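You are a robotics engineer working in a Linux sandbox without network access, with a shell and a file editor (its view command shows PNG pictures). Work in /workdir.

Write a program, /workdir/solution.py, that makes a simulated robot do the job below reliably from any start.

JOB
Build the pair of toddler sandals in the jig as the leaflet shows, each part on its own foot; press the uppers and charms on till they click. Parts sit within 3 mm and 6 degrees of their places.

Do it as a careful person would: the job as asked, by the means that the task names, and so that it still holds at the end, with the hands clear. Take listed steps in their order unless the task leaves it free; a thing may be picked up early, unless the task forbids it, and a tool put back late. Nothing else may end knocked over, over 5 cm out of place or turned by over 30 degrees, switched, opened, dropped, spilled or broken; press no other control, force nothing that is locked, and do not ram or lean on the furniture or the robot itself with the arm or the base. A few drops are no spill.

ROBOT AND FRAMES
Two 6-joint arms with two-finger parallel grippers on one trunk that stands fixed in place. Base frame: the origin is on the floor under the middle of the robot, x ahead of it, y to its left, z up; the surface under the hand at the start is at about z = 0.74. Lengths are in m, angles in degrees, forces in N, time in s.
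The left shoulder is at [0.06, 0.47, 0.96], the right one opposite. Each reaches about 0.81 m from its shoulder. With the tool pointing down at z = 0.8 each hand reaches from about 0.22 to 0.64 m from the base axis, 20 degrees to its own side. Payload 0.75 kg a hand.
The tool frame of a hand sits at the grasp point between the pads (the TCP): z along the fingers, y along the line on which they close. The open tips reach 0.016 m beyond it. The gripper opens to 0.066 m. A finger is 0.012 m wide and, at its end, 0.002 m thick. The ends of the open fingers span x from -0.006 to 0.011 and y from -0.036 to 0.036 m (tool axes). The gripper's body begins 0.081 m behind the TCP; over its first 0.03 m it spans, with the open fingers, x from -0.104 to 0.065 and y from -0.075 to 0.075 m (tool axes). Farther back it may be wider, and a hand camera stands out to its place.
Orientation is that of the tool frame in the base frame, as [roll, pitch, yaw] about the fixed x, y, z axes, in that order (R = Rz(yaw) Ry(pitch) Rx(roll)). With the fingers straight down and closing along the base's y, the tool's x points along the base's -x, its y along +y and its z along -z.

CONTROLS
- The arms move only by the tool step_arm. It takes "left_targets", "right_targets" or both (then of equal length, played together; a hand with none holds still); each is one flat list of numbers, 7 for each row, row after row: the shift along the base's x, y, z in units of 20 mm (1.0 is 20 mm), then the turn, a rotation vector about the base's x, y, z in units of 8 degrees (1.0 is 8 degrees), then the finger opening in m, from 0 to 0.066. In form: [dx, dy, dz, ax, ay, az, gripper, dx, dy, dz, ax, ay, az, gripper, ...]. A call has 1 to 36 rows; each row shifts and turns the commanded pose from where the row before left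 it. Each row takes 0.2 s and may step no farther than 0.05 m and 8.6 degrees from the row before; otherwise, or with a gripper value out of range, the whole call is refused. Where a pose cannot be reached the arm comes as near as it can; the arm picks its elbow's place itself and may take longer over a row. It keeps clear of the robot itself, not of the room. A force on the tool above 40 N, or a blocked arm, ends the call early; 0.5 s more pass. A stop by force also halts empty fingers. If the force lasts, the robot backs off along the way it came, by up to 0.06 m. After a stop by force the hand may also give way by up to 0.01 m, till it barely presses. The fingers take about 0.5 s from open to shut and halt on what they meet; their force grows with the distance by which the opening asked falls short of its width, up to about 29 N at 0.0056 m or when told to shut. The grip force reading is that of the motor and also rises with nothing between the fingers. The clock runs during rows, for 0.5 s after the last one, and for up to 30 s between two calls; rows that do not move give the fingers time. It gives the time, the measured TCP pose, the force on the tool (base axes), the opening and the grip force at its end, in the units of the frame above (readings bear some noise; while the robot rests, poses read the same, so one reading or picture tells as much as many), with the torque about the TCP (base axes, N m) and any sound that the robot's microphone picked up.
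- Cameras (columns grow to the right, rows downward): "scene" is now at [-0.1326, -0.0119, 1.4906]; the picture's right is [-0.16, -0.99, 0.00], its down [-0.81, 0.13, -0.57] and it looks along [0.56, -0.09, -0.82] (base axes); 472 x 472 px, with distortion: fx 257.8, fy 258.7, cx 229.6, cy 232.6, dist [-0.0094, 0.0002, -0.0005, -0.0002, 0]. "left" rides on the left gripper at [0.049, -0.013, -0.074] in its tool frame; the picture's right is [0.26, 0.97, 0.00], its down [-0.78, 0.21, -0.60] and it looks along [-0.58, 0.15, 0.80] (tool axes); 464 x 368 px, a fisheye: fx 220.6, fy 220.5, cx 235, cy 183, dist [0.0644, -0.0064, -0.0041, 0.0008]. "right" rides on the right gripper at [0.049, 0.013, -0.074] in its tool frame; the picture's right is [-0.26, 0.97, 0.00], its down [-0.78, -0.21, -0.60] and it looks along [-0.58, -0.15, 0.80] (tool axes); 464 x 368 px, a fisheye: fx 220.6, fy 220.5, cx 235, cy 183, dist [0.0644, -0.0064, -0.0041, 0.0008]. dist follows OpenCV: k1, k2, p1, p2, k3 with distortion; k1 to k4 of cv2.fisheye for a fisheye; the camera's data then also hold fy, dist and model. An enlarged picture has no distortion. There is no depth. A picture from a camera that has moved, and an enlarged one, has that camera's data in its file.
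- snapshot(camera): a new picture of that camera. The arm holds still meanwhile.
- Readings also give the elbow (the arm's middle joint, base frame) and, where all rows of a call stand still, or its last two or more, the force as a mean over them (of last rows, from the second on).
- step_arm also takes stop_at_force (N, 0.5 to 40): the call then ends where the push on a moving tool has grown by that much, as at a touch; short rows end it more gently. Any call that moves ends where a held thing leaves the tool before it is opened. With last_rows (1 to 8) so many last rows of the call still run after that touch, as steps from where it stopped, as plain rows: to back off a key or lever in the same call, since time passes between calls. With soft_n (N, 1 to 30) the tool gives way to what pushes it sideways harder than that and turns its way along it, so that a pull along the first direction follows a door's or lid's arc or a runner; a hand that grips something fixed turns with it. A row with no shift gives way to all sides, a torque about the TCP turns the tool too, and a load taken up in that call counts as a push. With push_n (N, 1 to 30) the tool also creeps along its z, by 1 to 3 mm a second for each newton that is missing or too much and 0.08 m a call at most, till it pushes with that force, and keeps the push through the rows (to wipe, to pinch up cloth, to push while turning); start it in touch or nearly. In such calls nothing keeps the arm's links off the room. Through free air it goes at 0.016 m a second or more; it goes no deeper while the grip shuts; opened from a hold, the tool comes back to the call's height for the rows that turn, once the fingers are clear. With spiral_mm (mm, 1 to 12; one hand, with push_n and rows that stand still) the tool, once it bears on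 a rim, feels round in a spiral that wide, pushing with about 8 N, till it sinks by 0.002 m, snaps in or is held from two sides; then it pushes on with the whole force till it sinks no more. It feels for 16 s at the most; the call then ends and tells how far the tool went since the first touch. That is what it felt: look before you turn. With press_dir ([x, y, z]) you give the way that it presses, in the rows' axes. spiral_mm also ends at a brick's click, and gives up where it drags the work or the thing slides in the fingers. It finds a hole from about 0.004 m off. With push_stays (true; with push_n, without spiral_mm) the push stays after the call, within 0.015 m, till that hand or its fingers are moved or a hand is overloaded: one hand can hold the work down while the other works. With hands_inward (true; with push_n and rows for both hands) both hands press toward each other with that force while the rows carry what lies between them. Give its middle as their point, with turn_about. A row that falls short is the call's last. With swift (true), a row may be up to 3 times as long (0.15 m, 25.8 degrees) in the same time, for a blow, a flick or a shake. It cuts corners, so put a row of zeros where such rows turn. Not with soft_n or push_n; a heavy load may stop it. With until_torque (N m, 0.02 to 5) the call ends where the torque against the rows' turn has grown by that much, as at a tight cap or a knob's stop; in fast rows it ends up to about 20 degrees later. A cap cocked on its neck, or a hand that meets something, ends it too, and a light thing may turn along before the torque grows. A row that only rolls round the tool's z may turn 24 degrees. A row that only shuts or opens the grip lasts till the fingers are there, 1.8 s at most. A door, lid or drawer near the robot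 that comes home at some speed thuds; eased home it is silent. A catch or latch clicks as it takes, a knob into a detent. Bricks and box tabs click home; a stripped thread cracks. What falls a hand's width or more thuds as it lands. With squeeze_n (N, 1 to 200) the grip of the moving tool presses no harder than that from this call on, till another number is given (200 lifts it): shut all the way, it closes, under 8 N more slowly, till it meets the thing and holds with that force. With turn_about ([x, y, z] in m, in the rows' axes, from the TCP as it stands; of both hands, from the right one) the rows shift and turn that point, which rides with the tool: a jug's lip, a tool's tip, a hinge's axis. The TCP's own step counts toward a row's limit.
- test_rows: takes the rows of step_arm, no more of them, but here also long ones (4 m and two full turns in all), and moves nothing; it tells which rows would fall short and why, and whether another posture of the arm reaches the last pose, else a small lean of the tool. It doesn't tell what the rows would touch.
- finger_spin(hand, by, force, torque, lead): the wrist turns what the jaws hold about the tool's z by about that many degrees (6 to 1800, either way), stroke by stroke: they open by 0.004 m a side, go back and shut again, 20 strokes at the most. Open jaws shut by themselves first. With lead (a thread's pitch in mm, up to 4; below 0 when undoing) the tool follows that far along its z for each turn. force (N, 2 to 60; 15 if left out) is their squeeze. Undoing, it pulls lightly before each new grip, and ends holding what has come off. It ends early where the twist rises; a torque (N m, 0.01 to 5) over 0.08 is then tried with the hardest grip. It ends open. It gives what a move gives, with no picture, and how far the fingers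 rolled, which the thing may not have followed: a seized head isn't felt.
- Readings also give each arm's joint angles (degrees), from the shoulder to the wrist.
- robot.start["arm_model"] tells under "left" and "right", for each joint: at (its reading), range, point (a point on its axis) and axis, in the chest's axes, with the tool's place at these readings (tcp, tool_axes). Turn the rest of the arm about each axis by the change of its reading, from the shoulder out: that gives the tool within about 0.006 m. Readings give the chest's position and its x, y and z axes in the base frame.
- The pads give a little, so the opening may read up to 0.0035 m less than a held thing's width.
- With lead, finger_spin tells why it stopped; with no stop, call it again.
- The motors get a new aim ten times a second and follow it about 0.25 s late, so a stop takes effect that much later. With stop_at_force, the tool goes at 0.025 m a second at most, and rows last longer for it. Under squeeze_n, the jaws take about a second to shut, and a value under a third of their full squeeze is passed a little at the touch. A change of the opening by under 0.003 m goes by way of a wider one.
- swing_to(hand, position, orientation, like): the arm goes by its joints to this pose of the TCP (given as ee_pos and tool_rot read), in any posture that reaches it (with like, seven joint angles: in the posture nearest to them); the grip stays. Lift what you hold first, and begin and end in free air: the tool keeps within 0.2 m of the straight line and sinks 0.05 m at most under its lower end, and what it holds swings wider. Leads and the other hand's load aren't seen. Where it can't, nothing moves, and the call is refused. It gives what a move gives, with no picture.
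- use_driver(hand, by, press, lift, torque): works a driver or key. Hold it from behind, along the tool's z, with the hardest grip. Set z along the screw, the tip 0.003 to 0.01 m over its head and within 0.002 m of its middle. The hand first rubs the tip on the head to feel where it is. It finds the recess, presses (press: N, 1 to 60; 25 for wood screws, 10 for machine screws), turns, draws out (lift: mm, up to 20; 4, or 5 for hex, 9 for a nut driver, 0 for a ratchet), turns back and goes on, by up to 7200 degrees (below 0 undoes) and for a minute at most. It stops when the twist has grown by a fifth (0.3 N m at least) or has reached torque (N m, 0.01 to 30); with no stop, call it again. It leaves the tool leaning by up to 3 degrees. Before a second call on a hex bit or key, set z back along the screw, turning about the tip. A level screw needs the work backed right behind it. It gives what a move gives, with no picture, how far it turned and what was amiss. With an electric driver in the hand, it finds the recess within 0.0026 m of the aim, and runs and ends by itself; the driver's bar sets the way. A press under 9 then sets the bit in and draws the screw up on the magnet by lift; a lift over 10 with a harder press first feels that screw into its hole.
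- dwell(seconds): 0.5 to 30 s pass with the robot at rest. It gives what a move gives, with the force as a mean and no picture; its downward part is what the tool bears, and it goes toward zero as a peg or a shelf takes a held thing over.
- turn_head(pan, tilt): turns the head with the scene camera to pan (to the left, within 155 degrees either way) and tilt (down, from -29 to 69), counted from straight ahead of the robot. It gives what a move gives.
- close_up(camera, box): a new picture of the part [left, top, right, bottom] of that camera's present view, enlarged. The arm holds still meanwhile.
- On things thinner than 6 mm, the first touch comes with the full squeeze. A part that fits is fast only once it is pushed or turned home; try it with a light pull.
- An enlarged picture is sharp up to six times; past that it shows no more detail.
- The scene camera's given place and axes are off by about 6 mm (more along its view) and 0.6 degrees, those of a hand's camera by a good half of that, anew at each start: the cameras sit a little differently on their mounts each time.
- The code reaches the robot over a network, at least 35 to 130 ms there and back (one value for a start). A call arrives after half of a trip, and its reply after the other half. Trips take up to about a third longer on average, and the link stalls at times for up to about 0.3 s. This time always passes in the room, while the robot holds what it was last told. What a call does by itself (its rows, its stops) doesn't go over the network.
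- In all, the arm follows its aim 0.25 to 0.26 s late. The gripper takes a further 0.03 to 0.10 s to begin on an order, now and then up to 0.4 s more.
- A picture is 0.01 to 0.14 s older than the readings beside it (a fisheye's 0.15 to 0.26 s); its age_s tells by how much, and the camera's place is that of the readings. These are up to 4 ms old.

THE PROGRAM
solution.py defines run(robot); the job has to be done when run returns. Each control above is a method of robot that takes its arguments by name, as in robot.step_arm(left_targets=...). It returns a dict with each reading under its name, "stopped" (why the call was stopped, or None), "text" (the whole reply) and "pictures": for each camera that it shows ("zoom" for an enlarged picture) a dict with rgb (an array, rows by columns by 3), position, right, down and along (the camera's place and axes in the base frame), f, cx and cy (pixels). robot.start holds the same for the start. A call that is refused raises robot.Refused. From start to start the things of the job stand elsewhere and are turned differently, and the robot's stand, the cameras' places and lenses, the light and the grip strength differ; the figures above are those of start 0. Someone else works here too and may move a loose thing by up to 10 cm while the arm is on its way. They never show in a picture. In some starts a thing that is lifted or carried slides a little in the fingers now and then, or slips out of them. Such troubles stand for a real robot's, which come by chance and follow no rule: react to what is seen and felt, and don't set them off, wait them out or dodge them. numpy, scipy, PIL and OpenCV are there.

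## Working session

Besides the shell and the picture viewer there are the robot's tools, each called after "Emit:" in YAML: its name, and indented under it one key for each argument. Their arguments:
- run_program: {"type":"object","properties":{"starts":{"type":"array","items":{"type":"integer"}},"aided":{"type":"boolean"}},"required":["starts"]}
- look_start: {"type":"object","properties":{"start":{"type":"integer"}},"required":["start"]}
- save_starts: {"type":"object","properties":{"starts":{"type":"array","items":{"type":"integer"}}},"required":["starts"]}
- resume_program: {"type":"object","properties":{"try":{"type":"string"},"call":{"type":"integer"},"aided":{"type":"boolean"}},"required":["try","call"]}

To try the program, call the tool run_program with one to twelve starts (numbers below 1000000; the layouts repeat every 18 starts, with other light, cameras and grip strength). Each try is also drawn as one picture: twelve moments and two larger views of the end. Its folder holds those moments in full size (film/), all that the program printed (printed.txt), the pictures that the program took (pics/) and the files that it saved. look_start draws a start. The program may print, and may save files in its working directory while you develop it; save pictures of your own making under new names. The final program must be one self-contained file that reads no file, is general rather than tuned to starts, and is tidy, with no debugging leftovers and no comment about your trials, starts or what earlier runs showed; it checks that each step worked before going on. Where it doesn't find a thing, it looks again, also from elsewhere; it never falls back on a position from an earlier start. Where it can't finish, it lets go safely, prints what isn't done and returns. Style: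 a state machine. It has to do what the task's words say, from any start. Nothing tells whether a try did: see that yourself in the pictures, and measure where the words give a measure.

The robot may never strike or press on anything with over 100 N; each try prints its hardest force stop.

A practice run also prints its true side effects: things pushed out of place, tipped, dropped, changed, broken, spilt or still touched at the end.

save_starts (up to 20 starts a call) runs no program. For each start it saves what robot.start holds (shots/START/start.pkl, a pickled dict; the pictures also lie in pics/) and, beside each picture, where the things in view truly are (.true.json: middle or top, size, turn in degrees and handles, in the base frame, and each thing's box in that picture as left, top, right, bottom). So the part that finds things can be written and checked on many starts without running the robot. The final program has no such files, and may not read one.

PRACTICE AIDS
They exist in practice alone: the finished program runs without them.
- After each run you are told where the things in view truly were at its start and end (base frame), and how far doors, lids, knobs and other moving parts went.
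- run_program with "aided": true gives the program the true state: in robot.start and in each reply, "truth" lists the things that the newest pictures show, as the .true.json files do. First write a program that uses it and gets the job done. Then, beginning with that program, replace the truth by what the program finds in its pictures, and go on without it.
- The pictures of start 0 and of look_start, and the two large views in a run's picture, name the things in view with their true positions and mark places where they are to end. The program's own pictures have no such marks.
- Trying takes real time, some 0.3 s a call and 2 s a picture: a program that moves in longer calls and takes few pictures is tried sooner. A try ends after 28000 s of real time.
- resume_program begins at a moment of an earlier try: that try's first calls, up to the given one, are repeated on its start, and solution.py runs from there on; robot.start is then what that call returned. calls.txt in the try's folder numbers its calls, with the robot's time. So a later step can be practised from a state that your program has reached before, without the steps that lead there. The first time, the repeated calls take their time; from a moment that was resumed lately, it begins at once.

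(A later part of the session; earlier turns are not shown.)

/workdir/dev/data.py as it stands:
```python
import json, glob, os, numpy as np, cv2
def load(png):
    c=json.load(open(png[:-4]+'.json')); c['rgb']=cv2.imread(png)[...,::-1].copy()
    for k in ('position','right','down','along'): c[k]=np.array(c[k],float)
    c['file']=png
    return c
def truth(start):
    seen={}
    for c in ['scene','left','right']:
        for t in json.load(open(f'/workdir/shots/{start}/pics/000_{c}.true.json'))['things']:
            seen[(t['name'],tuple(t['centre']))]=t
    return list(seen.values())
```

```bash
cd /workdir; cat src/90_job.py; cat dev/mk.py dev/order.py dev/ed.py
```

```text
# ---------------------------------------------------------------- the job

HOVER = 0.06
# how far above the pose at which it is let go a part meets the pins, pegs, stud or rim that it has to pass
MOUTH = {'outsole': 0.009, 'midsole': 0.0228, 'footbed': 0.0148, **dict.fromkeys(UPPERS, 0.0068),
         **dict.fromkeys(CHARMS, 0.005), **dict.fromkeys(CUSHIONS, 0.0026)}
CLICKING = UPPERS + tuple(CHARMS)
MOST_TRIES = 10


def above(T, height):
    return shifted(T, UP * height)


def hold_doubt(part, hold):
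    """How far a picture may correct the pose of a part between the fingers. A small one hardly shows its depth and tilt."""
    if part.mesh.radius < 0.02:
        return np.diag(spread(2, 0.1, 0.1, 15) ** 2)
    axes = block_diag(hold[:3, :3].T, hold[:3, :3].T)
    return axes @ np.diag(np.r_[3 * MM, 0.7 * MM, 2 * MM, np.radians([1.5, 3, 2 if part.kind in SOLES else 6])] ** 2) @ axes.T


def parking(arm):
    return pose((0.26, 0.62 * arm.side, 1.05), turn('y', 180))


class Job:
    """The state machine. Each state is a method that returns the next one."""

    def __init__(self, robot):
        self.bench = Bench(robot)
        self.arms = [Arm(robot, hand) for hand in SIDES]
        self.part = self.leg = self.arm = None
        self.mishaps = 0

    def run(self):
        state = self.prepare
        while state:
            try:
                state = state()
            except Mishap as mishap:
                print('stopped:', mishap)
                self.mishaps += 1
                state = self.recover if self.mishaps < 30 else None

    # -- seeing

    def look(self, arm, focus=None, close=False):
        """Places the hand among the things round it by a picture, and finds how it holds its load."""
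        view = arm.snapshot()
        expected = eye, _, doubt = arm.expect()
        parts = [p for p in self.bench.known() if np.linalg.norm(p.middle() - eye[:3, 3]) < 0.2 + p.mesh.radius]
        bodies = {p: Body(p.mesh, p.T, p.doubt(p is focus)) for p in parts}
        if arm.held:
            bodies[arm.held] = Body(arm.held.mesh, arm.hold, arm.hold_doubt, carried=True)
        subject = arm.held or focus
        scene = [*bodies.values(), arm.fingers()]
        sigma = np.sqrt(np.diag(doubt))
        blur = 220 * (sigma[:3].max() / 0.15 + sigma[3:].max())
        if blur > 3.5:
            eye = aim(view, eye, [Body(b.mesh, b.T, carried=b.carried, mute=b.carried) for b in scene], int(min(3 * blur, 70)))
        eye, covariance = fit([view], eye, doubt, scene, (14, 9, 6, 4, 2.5) if blur > 3.5 else (7, 4, 2.5))
        pictures = [view]
        if subject in bodies:
            body = bodies[subject]
            if close or subject.mesh.radius < 0.02:
                middle = apply(eye, body.middle()) if body.carried else body.middle()
                pictures.append(arm.zoom(view, eye, middle, min(subject.mesh.radius + 0.016, 0.07)))
            others = [Body(b.mesh, b.T, carried=b.carried, mute=True) for b in scene if b is not body]
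            searched = True
            if body.carried and body.support < 0.55:
                refind_held(pictures, eye, body, others)
            elif subject.state == 'loose' and subject.kind not in SOLES and (not subject.examined or body.support < 0.55):
                subject = self.examine(pictures[-1], eye, subject, bodies, others)
            else:
                searched = False
            if searched or len(pictures) > 1:
                eye, covariance = fit(pictures, eye, doubt, scene, (10, 7, 4, 2.5))
        self.log_look(arm, pictures, expected, eye, bodies, subject, blur)  #LOG
        if subject not in bodies or bodies[subject].carried or bodies[subject].support > 0.4:
            arm.learn(expected, eye, covariance)
        for part, body in bodies.items():
            part.seen, part.support = body.seen, body.support
            if body.support > 0.4 and body.carried:
                arm.hold = body.T
            elif body.support > 0.4:
                part.T = body.T

    def examine(self, picture, eye, part, bodies, others):
        """Tells afresh from close by how a part lies and which foot it is for; gives the part that it turns out to be."""
        body = bodies[part]
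        twins = [p for p in self.bench.parts if p.kind == part.kind and (p is part or p.shape != part.shape and not p.examined)]
        found = {p: identify(picture, eye, *p.shape, body.middle()[:2], 0.012, others) for p in twins}
        best = max(twins, key=lambda p: found[p].score + 0.03 * (p is part) if found[p] else 0)
        self.log('examine', part.name, {p.name: b and round(b.score, 2) for p, b in found.items()}, found[best] and self.off(inverse(part.T) @ found[best].T))  #LOG
        if found[best] is None or found[best].support < 0.4:
            return part
        if best is not part:
            part.T = best.T
            bodies.pop(best, None)
            bodies[best] = bodies.pop(part)
        best.T, best.examined = found[best].T, True
        body.__init__(best.mesh, best.T, flat_doubt(best.T, 3, 10))
        return best

    # -- moving

    def travel(self, arm, T):
        """Takes a hand through free air, in an arc that clears what stands on the table."""
        terrain = Terrain(self.bench)
        hand = np.r_[HAND_BODY, fingers_at(arm.opening)[::5]]
        if arm.held:
            hand = np.r_[hand, apply(arm.hold, arm.held.mesh.cloud(4 * MM)[0])]
        start, end = arm.q, arm.joints_for(T)
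        if not np.isfinite(end).all():
            raise Mishap('a pose is out of reach')
        n = int(max(np.abs(end - start) / (9, 9, 9, 16, 16, 18))) + 3
        shares = np.linspace(0, 1, n + 1)
        shares = (shares + (1 - np.cos(np.pi * shares)) / 2) / 2
        direct = start + shares[:, None] * (end - start)
        tools = np.array([tool_at(arm.side, q) for q in direct])
        offset = (1 - shares)[:, None] * (arm.tool() - tools[0])[:3, 3] + shares[:, None] * (T - tools[-1])[:3, 3]
        best, room = direct, -np.inf
        for back, rise in [(0, 0), (0, 0.02), (0, 0.05), (0.04, 0.02), (0.04, 0.06), (0, 0.1), (0.09, 0.04), (0.09, 0.1), (0.15, 0.1)]:
            arc = tools.copy()
            arc[:, :3, 3] += np.sqrt(np.abs(np.sin(np.pi * shares)))[:, None] * (-back, 0, rise)
            path = joints_at(arm.side, arc)
            if ((path > LOWEST - 4) & (path < HIGHEST + 2.5)).all():
                clear = terrain.headroom(hand @ arc[:, :3, :3].transpose(0, 2, 1) + (arc[:, :3, 3] + offset)[:, None], 12)
                if clear[1:-1].min() > room:
                    best, room = path, clear[1:-1].min()
                if room > min(clear[0], clear[-1], 0.03) - 0.002:
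                    break
        if room < 0.02:  #LOG
            self.log('travel', arm.hand, n, 'room', round(room, 3), back, rise)  #LOG
        arm.lag = np.zeros(6)
        arm.follow([*best[1:], end], swift=True)

    def park(self, arm):
        if not arm.parked:
            self.arm = arm
            if not arm.held:
                arm.opening = WIDEST
            self.travel(arm, parking(arm))
            arm.parked = True

    def use(self, arm):
        for other in self.arms:
            if other is not arm:
                self.park(other)
        self.arm, arm.parked = arm, False

    def target(self):
        """The tool's pose at which the part in the hand is where this leg ends."""
        goal = self.leg.goal
        if self.leg.final:
            goal = min(self.bench.seats(self.part), key=lambda T: gap(T, self.leg.goal)[1])
        return goal @ inverse(self.arm.hold)

    def height(self):
        """How far the hand is above the end of this leg."""
        return (self.arm.tool() - self.target())[2, 3]

    # -- states: getting ready

    def prepare(self):
        for arm in self.arms:
            self.arm = arm
            arm.swing(pose((0.33, 0.40 * arm.side, 0.93), turn('y', 180)))
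            arm.calibrate()
            arm.opening = WIDEST
            arm.swing(parking(arm))
            arm.parked = True
        return self.survey

    def survey(self):
        self.bench.survey()
        return self.orient

    def orient(self):
        """Each hand looks at the jig, to learn how far its readings are off."""
        for arm in self.arms:
            self.use(arm)
            x, y = self.bench.jig.T[:2, 3]
            for height, heading in ((0.16, -25), (0.11, -60)):
                R = turn('z', 180 + heading * arm.side) @ turn('y', 200)
                self.travel(arm, pose((x - 0.05, y * 0.5 + 0.1 * arm.side, TABLE + height), R))
                self.look(arm)
        return self.choose

    def choose(self):
        """Takes up the leaflet's next step and plans the first leg of its part's way."""
        self.part = part = next((p for p in self.bench.parts if p.state != 'placed'), None)
        if part is None or part.tries >= MOST_TRIES:
            return self.finish
        part.tries += 1
        if part.T is None:
            return self.search
        self.leg = Route(self.bench, self.arms, part).first_leg()
        self.log('CHOOSE', part.name, self.leg and self.leg.route)  #LOG
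        if self.leg is None:
            return self.drag if part.kind in SOLES else self.search
        return self.approach

    def search(self):
        for arm in self.arms:
            self.park(arm)
        self.bench.search([p for p in self.bench.parts if p.state == 'loose'], self.bench.tiles())
        self.log('SEARCH missing', [p.name for p in self.bench.parts if p.T is None])  #LOG
        return self.choose

    # -- states: picking up

    def drag(self):
        """Draws a sole within reach under the shut fingertips."""
        part, plan = self.part, plan_drag(self.bench, self.arms, self.part)
        if plan is None:
            return self.search
        arm, tool, pull = plan
        on_sole = inverse(part.T) @ tool
        self.use(arm)
        arm.opening = 0.008
        self.travel(arm, above(tool, HOVER))
        self.look(arm, part)
        if part.support < 0.4:
            return self.search
        arm.line(above(part.T @ on_sole, 0.008))
        arm.line(part.T @ on_sole, step=0.004)
        q = arm.q
        arm.press(q, 5)
        self.log('drag', arm.force, (arm.tool() - part.T @ on_sole)[:3, 3] / MM, pull)  #LOG
        arm.wipe(pull, 5)
        self.log('dragged', arm.force, (arm.tool() - part.T @ on_sole)[:3, 3] / MM)  #LOG
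        arm.line(above(arm.tool(), HOVER))
        return self.search

    def approach(self):
        part, leg = self.part, self.leg
        self.use(leg.arm)
        arm, planned = self.arm, part.T
        arm.opening = leg.wide
        self.travel(arm, above(part.T @ leg.grasp.T, HOVER))
        self.look(arm, part)
        distance, angle = gap(planned, part.T)
        if distance > 0.008 or angle > 8:
            return self.choose
        return self.grasp if part.support > 0.4 else self.search

    def grasp(self):
        part, leg, arm = self.part, self.leg, self.arm
        height = 0.022 if part.kind in UPPERS and leg.grasp.width > 0.01 else 0.012
        arm.line(above(part.T @ leg.grasp.T, height))
        self.look(arm, part)
        if part.support < 0.4:
            arm.line(above(arm.tool(), HOVER - height))
            return self.search
        tool = part.T @ leg.grasp.T
        if arm.miss(above(tool, height)) > 1.2 * MM:
            arm.settle(above(tool, height), 1.2 * MM)
        arm.settle(tool, 1.2 * MM)
        self.log('at grasp', self.off(inverse(tool) @ arm.tool()), arm.force)  #LOG
        arm.hold = inverse(arm.tool()) @ part.T
        arm.grip(0)
        self.log('gripped', arm.width, round(leg.grasp.width, 4), arm.reply[arm.hand + '_grasp_force'])  #LOG
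        if abs(arm.width - leg.grasp.width) > min(0.004, 0.75 * leg.grasp.width):
            arm.grip(leg.wide)
            arm.line(above(arm.tool(), HOVER))
            return self.choose
        arm.held, part.state = part, 'held'
        arm.hold_doubt = hold_doubt(part, arm.hold)
        arm.line(above(arm.tool(), HOVER), step=0.02)
        return self.carry

    # -- states: putting down

    def carry(self):
        arm = self.arm
        self.travel(arm, above(self.target(), HOVER))
        self.look(arm)
        if not self.held_as_planned():
            return self.replan
        return self.align if self.leg.final else self.set_down

    def held_as_planned(self):
        if self.arm.width < 0.5 * self.leg.grasp.width:
            raise Mishap('the hand is empty')
        distance, angle = gap(self.leg.grasp.T, inverse(self.arm.hold))
        return distance < 0.004 and angle < 7

    def replan(self):
        """The part has shifted in the fingers: plans its way anew, or puts it back."""
        part, arm = self.part, self.arm
        part.tries += 1
        grasp = Grasp(inverse(arm.hold), arm.width)
        leg = Route(self.bench, self.arms, part, (arm, grasp)).first_leg() if part.tries < MOST_TRIES else None
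        self.leg = leg or Leg(arm, grasp, WIDEST, arm.width + 0.008, part.T, False)
        self.log('REPLAN', leg and leg.route)  #LOG
        return self.carry

    def set_down(self):
        arm, target = self.arm, self.target()
        arm.line(above(target, 0.008))
        arm.line(target, step=0.004)
        self.log('set down', (arm.tool() - target)[:3, 3] / MM, arm.force)  #LOG
        return self.back_off if self.height() > 0.006 else self.release

    def align(self):
        arm, mouth = self.arm, MOUTH[self.part.kind]
        arm.clicks = 0
        arm.line(above(self.target(), mouth + 0.004))
        self.look(arm, close=True)
        if not self.held_as_planned():
            arm.line(above(arm.tool(), HOVER))
            return self.replan
        arm.settle(above(self.target(), mouth + 0.002), 0.7 * MM)
        return self.insert

    def insert(self):
        """Lowers the part past what it has to pass, and feels for the way where it doesn't go in."""
        arm, kind, target = self.arm, self.part.kind, self.target()
        mouth = MOUTH[kind]
        probe = above(target, max(mouth - 0.006, -0.002))
        for radius in (0, 2 * MM, 3.2 * MM):
            if radius:
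                arm.wiggle(above(target, self.height()), radius, 3.5)
                self.log('wiggled', (arm.tool() - above(target, mouth))[:3, 3] / MM, arm.force, arm.clicks)  #LOG
            elif kind in CUSHIONS:  # its hole is too shallow to tell by feel that it missed
                arm.line(above(target, mouth - MM), step=0.003)
                continue
            arm.line(probe, step=0.003)
            self.log('probed', (arm.tool() - above(target, mouth))[:3, 3] / MM, arm.force, arm.clicks)  #LOG
            if arm.clicks or mouth - self.height() > min(0.003, 0.7 * mouth):
                break
        else:
            return self.back_off
        if kind in CLICKING:
            return self.press
        arm.line(target, step=0.004)
        self.log('lowered', (arm.tool() - target)[:3, 3] / MM, arm.force)  #LOG
        return self.release

    def press(self):
        arm, target = self.arm, self.target()
        for force in (5, 10, 16, 22):
            if not arm.clicks and force == 16:
                arm.wiggle(above(target, self.height()), 1.5 * MM, 7)
            if not arm.clicks:
                arm.press(arm.q, force)
                self.log('press', force, (arm.tool() - target)[:3, 3] / MM, arm.force, arm.width, arm.clicks)  #LOG
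        arm.press(arm.q, 0)
        return self.release if arm.clicks else self.back_off

    def back_off(self):
        """The part doesn't go home: lifts it off for a new look."""
        self.part.tries += 2
        self.arm.line(above(self.target(), HOVER), step=0.008)
        return self.carry if self.part.tries < MOST_TRIES else self.replan

    def release(self):
        part, leg, arm = self.part, self.leg, self.arm
        T = self.target() @ arm.hold
        arm.held, part.T, part.state = None, self.bench.seat_near(part, T) if leg.final else T, 'placed' if leg.final else 'loose'
        arm.grip(leg.ajar)
        arm.line(above(arm.tool(), HOVER), step=0.015)
        return self.inspect

    def inspect(self):
        part, arm = self.part, self.arm
        seat = part.T
        self.look(arm, part)
        self.log('INSPECT', part.name, self.off(inverse(seat) @ part.T), round(part.support, 2))  #LOG
        if part.state == 'placed':
            off = inverse(seat) @ part.T
            part.T = seat @ flat(*off[:2, 3], 0, yaw_of(off))
        return self.choose

    # -- states: endings

    def recover(self):
        """After a stop: rises, parks and finds out what became of the part."""
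        arm = self.arm
        arm.line(above(arm.tool(), HOVER))
        if arm.held and arm.width < 0.5 * self.leg.grasp.width:
            arm.held.state, arm.held = 'loose', None
        arm.parked = False
        self.park(arm)
        arm.swing(parking(arm))
        if arm.held:
            self.use(arm)
            return self.carry
        return self.search

    def finish(self):
        for arm in self.arms:
            self.park(arm)
        undone = [p.name for p in self.bench.parts if p.state != 'placed']
        print('not done: ' + ', '.join(undone) if undone else 'both sandals are built')


def run(robot):
    Job(robot).run()
import sys,glob,json,numpy as np
# usage: mk.py upto extra files or =code lines...
upto=int(sys.argv[1])
txt=''.join(open(f).read() for f in sorted(glob.glob('/workdir/src/[0-9]*.py')) if int(f.split('/')[-1][:2])<=upto)
P=json.load(open('/workdir/src/params.json'))
txt=txt.replace('#PARAMS','S = {k: np.array(v, float) for k, v in '+repr(P)+'.items()}')
for f in sys.argv[2:]: txt+='\n\n'+(f[1:]+'\n' if f[0]=='=' else open(f).read())
open('/workdir/solution.py','w').write(txt)
compile(txt,'solution.py','exec')
def ORDER(p,s):
    if not hasattr(s,'first'):
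        b=s.bench; far=b.part('footbed','L').T[0,3]>0.68
        s.first='L' if far else 'R'
    return (p.foot!=s.first,(STEPS+tuple(CHARMS)).index(p.kind))
_choose=DevJob.choose
def _c(s):
    if hasattr(s,'first') and all(p.state=='placed' for p in s.bench.parts if p.foot==s.first): s.dump(); return s.finish
    return _choose(s)
DevJob.choose=_c
def sub(f,a,b,n=1):
    f='/workdir/src/'+f if not f.startswith('/') else f
    s=open(f).read(); assert s.count(a)==n,(f,a,s.count(a)); open(f,'w').write(s.replace(a,b))
```

```bash
cd /workdir; cat dev/harness.py dev/lk.py dev/vl.py dev/lib.py dev/t_plan.py
```

```text
import pickle, glob, os, sys, traceback
np.set_printoptions(precision=2,suppress=True,linewidth=220)
MOVES=[]
cv2.setNumThreads(1)
TNAME={'instep strap':'strap'}
def _kind(name):
    if name.endswith('cushion'): return name,None
    if name.endswith('charm'): return name.split()[0],None
    if name.split()[0] not in ('left','right'): return name,None
    k=name.split(' ',1)[1]; return TNAME.get(k,k),name[0].upper()
class Spy:
    def __init__(s,robot): s._r=robot; s.calls=0; s.start=robot.start; s.Refused=robot.Refused; s.time=robot.start['time']; s.truth=None; s.keys=set(robot.start); s.trail=[]
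    def __getattr__(s,name):
        f=getattr(s._r,name)
        def g(**k):
            s.calls+=1; r=f(**k); s.time=r.get('time',s.time)
            if r.get('truth') is not None and r.get('pictures'): s.truth=r['truth']
            new={k for k in set(r)-s.keys if 'times' not in k and 'joints allow' not in k and 'mean' not in k and k!='taken'}
            if new: print('NEW KEYS',{n:str(r[n])[:100] for n in new}); s.keys|=new
            for l in r.get('text','').split('\n'):
                if any(w in l for w in ('click','sound','heard','thud','slip','left the')): print(f'   [{s.calls}] TEXT',l[:200])
            if r.get('stopped'): print(f'   [{s.calls}] STOP',r['stopped'])
            return r
        return g
class DevJob(Job):
    nlook=0
    def log(s,*a): print(f'[{s.spy.calls} {s.spy.time:.0f}s {time.time()-s.t0:.0f}r]',*a,flush=True)
    def off(s,D):
        d=untwist(D); return np.r_[d[:3]/MM,np.degrees(d[3:])]
    def true_of(s,p,T):
        tr=s.spy.truth
        if not tr: return None
        if isinstance(tr,dict): tr=tr.get('things',tr)
        c=[t for t in tr if _kind(t['name'])[0]==p.kind and _kind(t['name'])[1] in (None,p.foot)]
        if not c: return None
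        m=apply(T,p.mesh.middle); return min(c,key=lambda t:np.linalg.norm(np.array(t['centre'])-m))
    def vs_truth(s,p,T):
        t=s.true_of(p,T)
        if t is None: return ''
        m=apply(T,p.mesh.middle)
        return f"true-est {(np.array(t['centre'])-m)/MM} yaw {wrap(t['yaw']-yaw_of(T),KINDS[p.kind][1]):.1f} tilt {t['tilt']}"
    def log_look(s,arm,pictures,expected,eye,bodies,subject,blur):
        msg=f"look#{s.nlook} {arm.hand} blur {blur:.1f} d {s.off(inverse(expected[0])@eye)} "+' '.join(f"{p.foot}{p.kind[:4]}:{b.support:.2f}/{b.seen}" for p,b in bodies.items() if b.seen>10 and p is not subject)
        if subject in bodies:
            b=bodies[subject]
            if b.carried: msg+=f"\n      held {b.support:.2f}/{b.seen} moved {s.off(inverse(arm.hold)@b.T)} {s.vs_truth(subject,eye@b.T)}"
            else: msg+=f"\n      focus {b.support:.2f}/{b.seen} moved {s.off(inverse(subject.T)@b.T)} {s.vs_truth(subject,b.T)}"
        s.log(msg)
        D=dict(pics=[{k:v for k,v in p.__dict__.items() if k not in('rgb','_maps')} for p in pictures],expected=expected,eye=eye,q=arm.q,hand=arm.hand,width=arm.width,truth=s.spy.truth,
               parts=[(p.kind,p.foot,p.shape,p.state,p.T,b.T,b.doubt) for p,b in bodies.items() if not b.carried],focus=subject and not arm.held and (subject.kind,subject.foot),
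               held=arm.held and (arm.held.shape,arm.hold,bodies[arm.held].T,bodies[arm.held].doubt),calls=s.spy.calls)
        os.makedirs('looks',exist_ok=True); pickle.dump(D,open(f'looks/{s.nlook:03d}.pkl','wb')); s.nlook+=1
    PLAIN=(np.ndarray,int,float,str,bool,type(None),np.floating,np.integer,np.bool_)
    def dump(s):
        pl=lambda o:{k:v for k,v in o.__dict__.items() if isinstance(v,s.PLAIN)}
        b=s.bench
        D=dict(time=s.spy.time,calls=s.spy.calls,job={k:v for k,v in pl(s).items() if k!='t0'},bench=pl(b),view={k:v for k,v in b.view.__dict__.items() if k!='_maps'},parts=[pl(p) for p in [b.jig]+b.parts],arms=[pl(a) for a in s.arms],
               pos=[a.reply[a.hand+'_ee_pos'] for a in s.arms],arm=s.arm and s.arm.hand)
        os.makedirs('states',exist_ok=True); pickle.dump(D,open(f'states/{s.spy.calls:04d}.pkl','wb')); pickle.dump(MOVES,open('moves.pkl','wb'))
    def restore(s,start):
        best=None
        for f in sorted(glob.glob('/workdir/runs/*/states/*.pkl'),key=os.path.getmtime)[::-1][:400]:
            D=pickle.load(open(f,'rb'))
            e=abs(D['time']-start['time'])/1000+min(np.linalg.norm(np.subtract(p,start[h+'_ee_pos'])) for p,h in zip(D['pos'],SIDES) if h==(D['arm'] or 'left'))
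            if best is None or e<best[0]-1e-9: best=(e,f,D)
        e,f,D=best; print('RESTORE',f,e); b=s.bench
        s.__dict__.update(D['job']); b.__dict__.update(D['bench']); b.view=Picture.__new__(Picture); b.view.__dict__.update(D['view'],_maps={})
        b.jig.__dict__.update(D['parts'][0])
        for d in D['parts'][1:]: b.part(d['kind'],d['foot']).__dict__.update(d)
        for a,d in zip(s.arms,D['arms']): a.__dict__.update(d); a.take(start)
        s.spy.calls=D['calls']; s.arm=next((a for a in s.arms if a.hand==D['arm']),None)
    def choose(s):
        s.dump()
        if STOP_AFTER and s.bench.part(*STOP_AFTER).state=='placed': return s.finish
        if ORDER: s.bench.parts=sorted(s.bench.parts,key=lambda p:ORDER(p,s))
        return Job.choose(s)
STOP_AFTER=None; ORDER=None
def run(robot):
    spy=Spy(robot)
    if robot.start['time']>0.5: spy.start=dict(robot.start,pictures=pickle.load(open('/workdir/shots/0/start.pkl','rb'))['pictures'])
    job=DevJob(spy); job.spy=spy; job.t0=time.time()
    out=sys.stdout; sys.stdout=open('log.txt','w',buffering=1)
    try:
        if robot.start['time']>0.5:
            job.restore(robot.start); job.prepare=job.choose
        job.run()
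    except Exception: traceback.print_exc(file=sys.stdout); traceback.print_exc(file=out,limit=-3)
    sys.stdout=out; print(open('log.txt').read().strip().split('\n')[-1][:300])
    pickle.dump(MOVES,open('moves.pkl','wb'))
# view looks: vl.py run idx...
exec(open('/workdir/dev/lib.py').read())
def load_look(run,k):
    D=pickle.load(open(f'/workdir/runs/{run}/looks/{k:03d}.pkl','rb')); pics=[]
    for d in D['pics']:
        p=Picture.__new__(Picture); p.__dict__.update(d,_maps={}); p.rgb=(p.raw*(p.gain/255)).astype(np.float32); pics.append(p)
    D['pictures']=pics
    D['bodies']=[Body(mesh_for(*shape),T1,doubt) for kind,foot,shape,state,T0,T1,doubt in D['parts']]
    D['carried']=[Body(fingers_mesh(D['width']),np.eye(4),carried=True,mute=True)]
    if D['held']: D['carried'].append(Body(mesh_for(*D['held'][0]),D['held'][2],D['held'][3],carried=True))
    return D
exec(open('/workdir/dev/harness.py').read().split('class Spy')[0])
def true_for(D,kind,foot,m):
    tr=D['truth']; tr=tr.get('things',tr) if isinstance(tr,dict) else tr
    c=[t for t in tr if _kind(t['name'])[0]==kind and _kind(t['name'])[1] in (None,foot)]
    return min(c,key=lambda t:np.linalg.norm(np.array(t['centre'])-m)) if c else None
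def refit(D,reaches=(7,4,2.5)):
    eye,cov=fit(D['pictures'],D['eye'],D['expected'][2],D['bodies']+D['carried'],reaches); return eye
def items(runs,kinds):
  for run in runs:
    for f in sorted(glob.glob(f'/workdir/runs/{run}/looks/*.pkl')):
        k=int(f[-7:-4]); D0=pickle.load(open(f,'rb'))
        kind=D0['held'][0][0] if D0['held'] else D0['focus'][0] if D0['focus'] else None
        if kind not in kinds or len(D0['pics'])<2: continue
        D=load_look(run,k)
        if D['held']: B=D['carried'][1]; st='held'; foot=D['held'][0][1]
        else:
            i=[p[:2] for p in D['parts']].index(D['focus']); B=D['bodies'][i]; st=D['parts'][i][3]; foot=D['focus'][1]
        yield run,k,D,B,kind,foot,st
# view looks: vl.py run idx...
exec(open('/workdir/dev/lib.py').read())
def load_look(run,k):
    D=pickle.load(open(f'/workdir/runs/{run}/looks/{k:03d}.pkl','rb')); pics=[]
    for d in D['pics']:
        p=Picture.__new__(Picture); p.__dict__.update(d,_maps={}); p.rgb=(p.raw*(p.gain/255)).astype(np.float32); pics.append(p)
    D['pictures']=pics
    D['bodies']=[Body(mesh_for(*shape),T1,doubt) for kind,foot,shape,state,T0,T1,doubt in D['parts']]
    D['carried']=[Body(fingers_mesh(D['width']),np.eye(4),carried=True,mute=True)]
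    if D['held']: D['carried'].append(Body(mesh_for(*D['held'][0]),D['held'][2],D['held'][3],carried=True))
    return D
if __name__=='__main__':
    ims=[];lab=[]
    for k in map(int,sys.argv[2:]):
        D=load_look(sys.argv[1],k)
        for p in D['pictures']: ims.append(overlay(p,D['eye'],D['bodies']+D['carried'],2)); lab.append(k)
    n=len(ims); sheet(ims,'/tmp/a.png',1 if n==1 else 2 if n<=4 else 3,928 if n<=2 else 760 if n<=4 else 560,lab)
import glob, json, pickle, sys, time
def _src(upto):
    txt=''.join(open(f).read() for f in sorted(glob.glob('/workdir/src/[0-9]*.py')) if int(f.split('/')[-1][:2])<=upto)
    return txt.replace('#PARAMS',"S = {k: np.array(v, float) for k, v in json.load(open('/workdir/src/params.json')).items()}")
exec(compile(_src(99),'/tmp/all.py','exec')); open('/tmp/all.py','w').write(_src(99))
exec(open('/workdir/dev/data.py').read())
np.set_printoptions(precision=2,suppress=True,linewidth=200)
def overlay(pic,eye,bodies,scale=2,spacing=3,crop=None,found=True):
    im=cv2.resize(pic.raw,None,fx=scale,fy=scale,interpolation=cv2.INTER_CUBIC)
    e=Edges(pic,eye,bodies,spacing)
    if len(e.owner):
        e.locate(eye,bodies); e.search(2.5); m=e.misses()
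        for p,w,d in zip(e.pixel,e.weight,m):
            c=(0,255,0) if (w>0.15 and abs(d)<1.2) else (255,0,255)
            cv2.circle(im,tuple(int(round(v*8)) for v in (p+0.5)*scale-0.5),6,c,-1,cv2.LINE_AA,3)
        if crop:
            sel=e.pixel if crop is True else e.pixel[e.owner==crop-1]
            c=(sel.min(0)+sel.max(0))/2; h=np.ptp(sel,axis=0).max()/2+10
            a=np.maximum((c-h)*scale,0).astype(int); b=((c+h)*scale).astype(int); im=im[a[1]:b[1],a[0]:b[0]]
    return im
def sheet(ims,out,cols=3,size=500,labels=None):
    rows=(len(ims)+cols-1)//cols; hh=min(size,max(int(size*im.shape[0]/im.shape[1]) for im in ims)); W=np.zeros((rows*hh,cols*size,3),np.uint8)
    for k,im in enumerate(ims):
        s=min(size/im.shape[1],hh/im.shape[0]); im=cv2.resize(im,None,fx=s,fy=s,interpolation=cv2.INTER_AREA if s<1 else cv2.INTER_CUBIC)[:hh,:size].copy()
        if labels: cv2.putText(im,str(labels[k]),(3,14),0,0.45,(255,0,0),1,cv2.LINE_AA)
        W[(k//cols)*hh:(k//cols)*hh+im.shape[0],(k%cols)*size:(k%cols)*size+im.shape[1]]=im
    cv2.imwrite(out,W[...,::-1])
TNAME={'outsole':'outsole','midsole':'midsole','footbed':'footbed','toe cap':'toe cap','instep strap':'strap','heel cup':'heel cup'}
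_M={}
def mesh_of(kind,foot='L',fresh=False):
    if fresh or (kind,foot) not in _M: _M[kind,foot]=build(kind,foot)
    return _M[kind,foot]
def kind_of(name):
    if name.endswith('cushion'): return name,'L'
    if name.endswith('charm'): return name.split()[0],'L'
    return TNAME[name.split(' ',1)[1]],name[0].upper()
def true_pose(t):
    k=kind_of(t['name']); m=mesh_of(*k)
    T=flat(t['centre'][0],t['centre'][1],0.74,t['yaw'])
    return k,T@pose((-m.middle[0],-m.middle[1],0))
def build(kind,foot): return jig_mesh() if kind=='jig' else fingers_mesh(foot) if kind=='fingers' else part_mesh(kind,foot)
def rpy(r): return Rotation.from_euler('xyz',r,degrees=True).as_matrix()
exec(open('/workdir/dev/lib.py').read())
class A:
    def __init__(s,h): s.hand,s.side=h,SIDES[h]
def bench_of(st):
    L=pickle.load(open(f'/workdir/dev/lay/{st}.pkl','rb')); b=Bench(None); b.table,b.leaflet=L['table'],L['leaflet']
    for p in [b.jig]+b.parts: p.T=L['parts'][p.kind,p.foot]
    return b
def why(b,arms,p):
    ter=Terrain(b,without=p); out=[]
    for name,Ts in (('src',[p.T]),('dst',b.seats(p))):
        n=[0,0,0]
        for a in arms:
            for g in grasps_for(*p.shape):
                for T in Ts:
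                    if not np.isfinite(strain(a.side,T@g.T)): continue
                    n[0]+=1
                    if ter.body_room(a.side,T@g.T)>0.006:
                        n[1]+=1; n[2]+=bool(np.isfinite(clearance_cost(ter,a.side,T@g.T,g.width,2*(name=='dst'))[0]))
        out.append(f'{name}{n}')
    return f"{p.name} {np.round(p.T[:2,3],2)} {yaw_of(p.T):.0f} "+' '.join(out)
if __name__=='__main__':
  arms=[A('left'),A('right')]
  for st in map(int,sys.argv[2:]):
    b=bench_of(st); out=[]; t0=time.time(); print('start',st,'jig',b.jig.T[:2,3],round(yaw_of(b.jig.T)))
    for p in b.parts:
        if p.T is None: p.T=b.seat(p); continue
        leg=Route(b,arms,p).first_leg()
        if leg is None: print('  NONE',st,why(b,arms,p))
        if sys.argv[1]=='v': print('  ',p.name,None if leg is None else (round(leg.total,1),leg.route))
        out.append(f"{p.foot}{''.join(w[0] for w in p.kind.split()) if ' ' in p.kind else p.kind[:4]}:"+('NONE' if leg is None else ''.join(r[0][0] for r in leg.route[::2])+f'{max(r[2] for r in leg.route):.0f}'+'*'*any(r[4]<6 for r in leg.route)))
        p.T=b.seat(p); p.state='placed'
    print('  ',' '.join(out),round(time.time()-t0))
```

```bash
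cd /workdir; tail -42 runs/019_start3/log.txt | cut -c1-220; ls runs | tail -20; grep -h -i "pop" runs/*/log.txt | head
```

```text
[373 555s 100r] look#65 right blur 1.9 d [-0.09 -0.17 -0.04  0.    0.04 -0.03] Lball:0.78/51 Lclov:0.24/17 Lstar:0.83/35
      focus 0.94/195 moved [ 0.12 -0.16 -0.   -0.    0.   -0.06] true-est [0.07 1.02 0.  ] yaw -0.0 tilt 0
      settle [0.77]
      settle [0.87]
[375 559s 103r] at grasp [ 0.25 -0.66 -0.87  0.21 -0.13 -0.13] [-0.9 -1.4  1.5]
[376 560s 104r] gripped 0.0186 0.0199 30.7
[380 566s 120r] look#66 right blur 2.7 d [ 0.23  0.51  0.69 -0.   -0.04  0.04] Ljig:0.90/410 Rmids:0.00/16 Rfoot:1.00/48 Rtoe :0.89/309 Rheel:0.59/51 Rstra:0.68/200 Lmids:1.00/97
      held 0.95/140 moved [-0.75 -0.14  0.   -0.02  0.02  0.11] true-est [0.27 3.14 1.42] yaw 0.1 tilt 2
[383 573s 136r] look#67 right blur 1.3 d [-0.18 -0.01  0.23  0.11  0.06  0.17] Ljig:0.85/389 Rfoot:0.97/38 Rtoe :0.83/576 Rheel:0.55/67 Rstra:0.75/101 Lmids:0.94/70
      held 0.94/142 moved [-0.04  0.06  0.   -0.01  0.02 -0.01] true-est [0.02 2.33 1.98] yaw 0.5 tilt 2
      settle [1.47 1.76 1.89 0.96 0.59]
[389 588s 157r] probed [-1.22 -0.31 -4.71] [-5.8 -2.7  1.3] 0
NEW KEYS {'heard': 'snap'}
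   [390] TEXT heard: snap
[390 590s 162r] press 5 [-1.72 -0.31 -0.8 ] [2.8 1.7 6.3] 0.0186 1
[395 594s 179r] look#68 right blur 1.1 d [ 0.26 -0.3  -0.11 -0.16 -0.08 -0.11] Ljig:0.89/375 Rfoot:0.97/39 Rtoe :0.85/650 Rheel:0.55/47 Rstra:0.75/88 Lmids:0.98/114
      focus 0.99/179 moved [-1.46 -1.77 -1.38 -0.09  0.1   0.2 ] true-est [0.56 2.35 2.58] yaw 0.5 tilt 0
[395 594s 179r] INSPECT right flower [-1.46 -1.77 -1.38 -0.09  0.1   0.2 ] 0.99
[395 594s 180r] CHOOSE right heart [('right', 30, 0.2, [0.45, -0.43], 18), ('right', 30, 0.4, [0.52, -0.12], 18)]
[398 603s 189r] examine right heart {'right heart': np.float64(1.19)} [ 1.34  0.27  0.   -0.    0.   -0.2 ]
[398 603s 189r] look#69 right blur 2.8 d [-0.32  0.39 -0.46 -0.26  0.18 -0.37] Lmids:0.93/15 Ltoe :0.79/58 Lheel:0.40/77
      focus 0.94/160 moved [ 0.24  0.11  0.   -0.    0.    0.15] true-est [ 0.78  1.86 -0.  ] yaw -0.1 tilt 0
[401 606s 195r] look#70 right blur 2.1 d [ 0.23 -0.1   0.21  0.02  0.11 -0.07] Lmids:1.00/44 Ltoe :0.48/33 Lheel:0.29/28
      focus 0.92/171 moved [-0.39 -0.18  0.   -0.    0.   -0.16] true-est [ 0.94  2.27 -0.  ] yaw 0.0 tilt 0
      settle [1.12]
      settle [1.21 0.84]
[404 612s 199r] at grasp [-0.33 -0.47  1.2   0.07  0.07 -0.12] [-0.9 -0.1 -0.8]
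[405 613s 200r] gripped 0.0173 0.0181 30.7
[416 637s 245r] look#71 right blur 2.5 d [ 0.22 -0.97 -0.05 -0.25  0.04 -0.01] Ljig:0.91/445 Rfoot:0.96/141 Rtoe :0.68/306 Rheel:0.44/98 Rstra:0.83/158 Rflow:0.93/71 Louts:1.00/89 Lmids:1.00/42 Lheel:0.81/53
      held 0.89/128 moved [ 1.58 -1.85  0.01  0.    0.01  0.87] 
[419 644s 260r] look#72 right blur 1.3 d [-0.37  0.47  0.16  0.09  0.06 -0.  ] Ljig:0.91/410 Rfoot:0.92/146 Rtoe :0.68/275 Rheel:0.57/14 Rstra:0.76/414 Rflow:0.88/69 Louts:1.00/82 Lmids:1.00/60 Lheel:0.82/44
      held 0.91/128 moved [-0.02 -0.    0.01  0.    0.01  0.11] 
      settle [1.04 0.37]
[422 655s 275r] probed [ 0.32  0.15 -4.03] [-2.9 -2.8  3.7] 0
[423 656s 278r] press 5 [0.42 0.26 0.68] [ 0.8 -0.6  8.8] 0.0173 0
   [424] TEXT heard: snap
[424 657s 283r] press 10 [0.62 0.24 0.48] [ 0.8 -0.6 14.4] 0.017 1
   [425] TEXT heard: pop
[429 662s 299r] look#73 right blur 1.2 d [-0.21  0.27  0.19  0.04  0.1   0.04] Ljig:0.93/341 Rfoot:0.97/249 Rtoe :0.87/195 Rheel:0.70/43 Rstra:0.81/664 Rflow:0.96/47 Louts:0.98/92 Lmids:1.00/16 Lheel:0.84/62
      focus 0.94/163 moved [ 0.72  0.83  0.41  0.17  1.94 -0.37] 
[429 662s 299r] INSPECT right heart [ 0.72  0.83  0.41  0.17  1.94 -0.37] 0.94
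not done: left outsole, left midsole, left ball cushion, left heel cushion, left footbed, left toe cap, left heel cup, left strap, left clover, left star
012_start0
012_start1
012_start2
012_start3
013_start0
013_start2
013_start3
013_start9
014_start0
014_start1
014_start3
014_start6
015_start0
015_start1
015_start3
015_start6
016_start6
017_start6
018_start3
019_start3
   [425] TEXT heard: pop
```

```bash
cd /workdir; grep -h -E "press|TEXT|INSPECT" runs/015_start{0,1,3,6}/log.txt | cut -c1-170 | grep -v -E "sole|cushion|footbed" | head -80
```

```text
[286 394s 615r] INSPECT right toe cap [ 0.7  -0.18 -0.    0.    0.   -0.51] 0.96
[307 431s 674r] press 4 [0.2  0.01 0.1 ] [-0.7 -0.3  6.1] 0.0604 0
[308 433s 678r] press 8 [0.2 0.1 0. ] [-3.1 -1.1 11.5] 0.0604 0
[309 434s 683r] press 13 [ 0.38 -0.07 -0.19] [-0.3  0.3 15.4] 0.0604 0
[310 435s 689r] press 18 [ 0.28 -0.27 -0.19] [ 2.3  0.6 18.8] 0.0604 0
[311 436s 694r] press 24 [ 0.09 -0.48 -0.5 ] [ 1.4 -0.3 22. ] 0.0604 0
[315 440s 704r] INSPECT right toe cap [0. 0. 0. 0. 0. 0.] 0.21
   [339] TEXT heard: snap
[339 476s 758r] press 4 [-0.81 -0.28 -3.23] [1.  0.7 1.3] 0.0482 0
[340 477s 764r] press 8 [-0.83 -0.36 -3.33] [1.8 0.1 8.4] 0.0482 0
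[341 479s 768r] press 13 [-0.93 -0.56 -3.43] [ 3.3  1.6 12.6] 0.0482 0
[342 480s 772r] press 18 [-0.84 -0.66 -3.53] [ 2.4  0.3 16.1] 0.0482 0
[343 481s 776r] press 24 [-0.83 -0.76 -3.53] [ 0.7  0.6 21.9] 0.0482 0
[347 485s 786r] INSPECT right heel cup [-1.39 -0.56  0.67  0.02 -0.18 -0.18] 0.81
   [367] TEXT heard: snap
[368 525s 839r] press 4 [ 0.17 -0.07 -0.09] [-1.   0.   9.8] 0.0598 0
[369 526s 842r] press 8 [ 0.27 -0.07 -0.09] [-0.6 -1.9 13.2] 0.0598 0
[370 527s 846r] press 13 [ 0.09 -0.49 -0.81] [-0.9 -1.1 16.5] 0.0598 0
[371 528s 851r] press 18 [ 0.18 -0.58 -0.8 ] [ 0.2 -0.4 20.8] 0.0598 0
[372 529s 855r] press 24 [ 0.18 -0.67 -0.9 ] [ 1.2  0.3 23.7] 0.0598 0
[376 533s 865r] INSPECT right strap [-0.37  0.2   1.36 -0.67 -0.06 -0.09] 0.9
   [197] TEXT stopped in row 6 (left hand): the held thing left the tool; the commanded pose is now the measured one
[234 320s 527r] INSPECT right toe cap [-1.11 -0.27  0.    0.   -0.   -0.49] 0.96
   [253] TEXT heard: snap
[253 352s 588r] press 4 [ 0.5   0.7  -0.89] [1.4 1.5 4.6] 0.0605 0
[254 354s 593r] press 8 [ 0.6   0.7  -0.99] [1.4 1.3 9.7] 0.0605 0
[255 355s 598r] press 13 [ 0.7   0.7  -1.09] [ 2.6  1.4 14.2] 0.0605 0
[256 356s 602r] press 18 [ 0.71  0.8  -1.19] [ 0.7  1.1 19.8] 0.0605 0
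[257 357s 606r] press 24 [ 0.71  0.7  -1.19] [ 2.7  1.8 23.9] 0.0605 0
[261 361s 617r] INSPECT right toe cap [-1.06  0.73  0.36  0.67  1.12 -0.17] 0.95
[277 391s 652r] INSPECT right heel cup [ 0.49 -0.49 -0.    0.    0.    0.17] 0.68
   [299] TEXT heard: snap
[299 428s 710r] press 4 [-0.1   0.81 -0.99] [0.2 1.  4.3] 0.049 0
[300 429s 714r] press 8 [-0.1   0.91 -1.1 ] [1.2 1.3 9.7] 0.049 0
[301 430s 719r] press 13 [-0.1   0.81 -1.2 ] [ 1.9  2.1 14.1] 0.049 0
[302 432s 722r] press 18 [-0.01  0.81 -1.19] [ 1.2  0.9 19.7] 0.049 0
[303 433s 726r] press 24 [-0.11  0.81 -1.29] [ 1.   1.2 22.6] 0.049 0
[307 436s 736r] INSPECT right heel cup [-1.51  0.44  0.51 -0.29 -0.28  0.17] 0.8
   [331] TEXT heard: snap
[331 478s 798r] press 4 [ 0.6   0.5  -1.19] [2.4 1.6 5.5] 0.0586 0
[332 480s 800r] press 8 [ 0.71  0.39 -1.29] [-1.7 -0.6  9.5] 0.0586 0
[333 481s 803r] press 13 [ 0.8   0.39 -1.39] [ 2.6  3.1 16.1] 0.0586 0
[334 482s 806r] press 18 [ 0.8   0.4  -1.39] [-1.9 -1.1 18.3] 0.0586 0
[335 483s 810r] press 24 [ 0.8   0.4  -1.49] [-1.2 -0.7 25. ] 0.0586 0
[339 487s 821r] INSPECT right strap [ 0.02  0.99  0.5  -0.49 -0.11  0.02] 0.81
[359 516s 864r] INSPECT right flower [ 0.71 -0.88  0.    0.   -0.    0.64] 0.58
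[382 550s 918r] INSPECT right flower [ 1.02  1.3   0.   -0.    0.    0.1 ] 0.62
[403 578s 962r] INSPECT right flower [ 0.77  1.97  0.   -0.    0.    0.19] 0.62
[426 608s 1010r] INSPECT right flower [-0.09  0.22  0.   -0.    0.    0.02] 0.62
[451 640s 1056r] INSPECT right flower [-1.45  0.25  0.   -0.    0.    0.51] 0.66
[475 671s 1099r] INSPECT right flower [-0.25  1.03  0.   -0.    0.    0.38] 0.68
   [86] TEXT stopped in row 6 (right hand): the held thing left the tool; the commanded pose is now the measured one
[337 478s 752r] INSPECT left toe cap [-2.05 -6.34 -0.    0.    0.   15.26] 0.85
```

```bash
cd /workdir; grep -n -B14 -A16 "left the tool; the" runs/015_start1/log.txt | cut -c1-200 | head -60; echo ======; grep -n -B12 -A14 "left the tool; the" runs/015_start6/log.txt | cut -c1-200 | head -60; grep -l "left the tool" runs/*/log.txt; grep -c REPLAN runs/01*/log.txt
```

```text
======
26-[75 97s 150r] lowered [-0.34  0.27  0.61] [-3.7  2.8  2.7] 0
27-[78 100s 155r] look#9 left blur 1.1 d [-0.18  0.02  0.16 -0.02 -0.01 -0.08] Ljig:0.85/434 Lball:0.54/24 Lstra:0.64/103 Rfoot:0.57/81 Rhear:0.85/13
28-      focus 0.99/156 moved [-0.28  0.3  -0.65  0.2   0.06 -0.42] true-est [-2.16  1.68  0.45] yaw 0.5 tilt 0
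29-[78 100s 155r] INSPECT left outsole [-0.28  0.3  -0.65  0.2   0.06 -0.42] 0.99
30-[78 100s 156r] CHOOSE left midsole [('right', 12, 0.3, [0.55, -0.3], 49), ('right', 12, 0.3, [0.44, -0.39], 49), ('right', 42, 0.6, [0.44, -0.39], 49), ('right', 42, 2.9, [0.35, 0.18], 49), ('left'
31-[81 109s 166r] look#10 right blur 6.2 d [-0.9   0.28 -0.52 -0.43 -0.09 -0.18] Ljig:0.07/29 Rfoot:0.90/91 Rstra:0.81/27 Rhear:1.00/11
32-      focus 0.99/233 moved [ 0.77  0.2  -0.   -0.    0.    0.26] true-est [-2.27  3.23 -0.03] yaw 0.7 tilt 0
33-[83 112s 169r] look#11 right blur 2.5 d [-0.05  0.07  0.04  0.03 -0.07 -0.01] Routs:1.00/14 Rfoot:0.71/89 Rstra:0.91/22
34-      focus 0.98/317 moved [-0.11 -0.11  0.   -0.    0.   -0.  ] true-est [-2.14  3.14 -0.03] yaw 0.7 tilt 0
35-      settle [0.65]
36-[84 114s 170r] at grasp [ 0.16 -0.34 -0.67  0.13 -0.14 -0.4 ] [-5.2 -1.8  0.3]
37-[85 116s 172r] gripped 0.0492 0.0488 32.6
38:NEW KEYS {'stopped in row 6 (right hand)': 'the held thing left the tool; the commanded pose is now the measured one'}
39:   [86] TEXT stopped in row 6 (right hand): the held thing left the tool; the commanded pose is now the measured one
40:   [86] STOP stopped in row 6 (right hand): the held thing left the tool; the commanded pose is now the measured one
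41:stopped: stopped in row 6 (right hand): the held thing left the tool; the commanded pose is now the measured one
42-[113 124s 218r] SEARCH missing []
43-[113 124s 219r] CHOOSE left midsole [('right', 12, 0.3, [0.55, -0.31], 49), ('right', 12, 0.3, [0.44, -0.39], 49), ('right', 42, 0.6, [0.44, -0.39], 49), ('right', 42, 2.9, [0.35, 0.18], 49), ('lef
44-[115 142s 225r] look#12 right blur 1.9 d [ 0.23  0.08 -0.06 -0.04  0.05 -0.06] Ljig:0.00/23 Lheel:0.38/26 Routs:1.00/11 Rfoot:0.83/75 Rstra:0.87/23
45-      focus 1.00/230 moved [ 0.29  0.22 -0.   -0.   -0.   -0.13] true-est [-1.71  3.28 -0.03] yaw -0.0 tilt 0
46-[117 145s 228r] look#13 right blur 1.8 d [-0.07  0.14  0.12  0.01 -0.03 -0.01] Routs:0.94/16 Rfoot:0.68/76 Rstra:0.79/19
47-      focus 1.00/319 moved [ 0.04 -0.06  0.    0.   -0.    0.03] true-est [-1.65  3.33 -0.03] yaw -0.1 tilt 0
48-      settle [1.49 0.54]
49-[119 149s 231r] at grasp [-0.41  0.05  0.4   0.14 -0.32 -0.08] [ 6.4  3.4 -2.3]
50-[120 150s 233r] gripped 0.0493 0.0488 32.9
51-[123 155s 242r] look#14 right blur 4.3 d [-0.59 -0.08  0.15 -0.02 -0.2   0.12] Lheel:1.00/11 Lheel:0.62/55 Routs:1.00/47 Rfoot:0.60/55 Rstra:0.78/110
52-      held 0.91/337 moved [-0.56  0.13  0.08  0.07 -0.03 -0.03] true-est [-0.51  1.81  0.25] yaw 0.6 tilt 0
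53-[125 159s 245r] lowered [-0.62 -0.17 -0.16] [-2.  -1.9  2.5] 0
54-[128 162s 250r] look#15 right blur 1.9 d [ 0.16  0.18 -0.06 -0.03  0.01  0.  ] Lheel:0.92/12 Ltoe :0.73/11 Lheel:0.65/72 Routs:1.00/44 Rfoot:0.58/66 Rstra:0.75/110
55-      focus 0.99/240 moved [ 0.47 -0.51 -0.   -0.   -0.    0.49] true-est [-1.47  2.51 -0.03] yaw 0.5 tilt 0
runs/015_start3/log.txt
runs/015_start6/log.txt
runs/015_start0/log.txt:0
runs/015_start1/log.txt:4
runs/015_start3/log.txt:6
runs/015_start6/log.txt:4
runs/016_start6/log.txt:0
runs/017_start6/log.txt:0
runs/019_start3/log.txt:0
```

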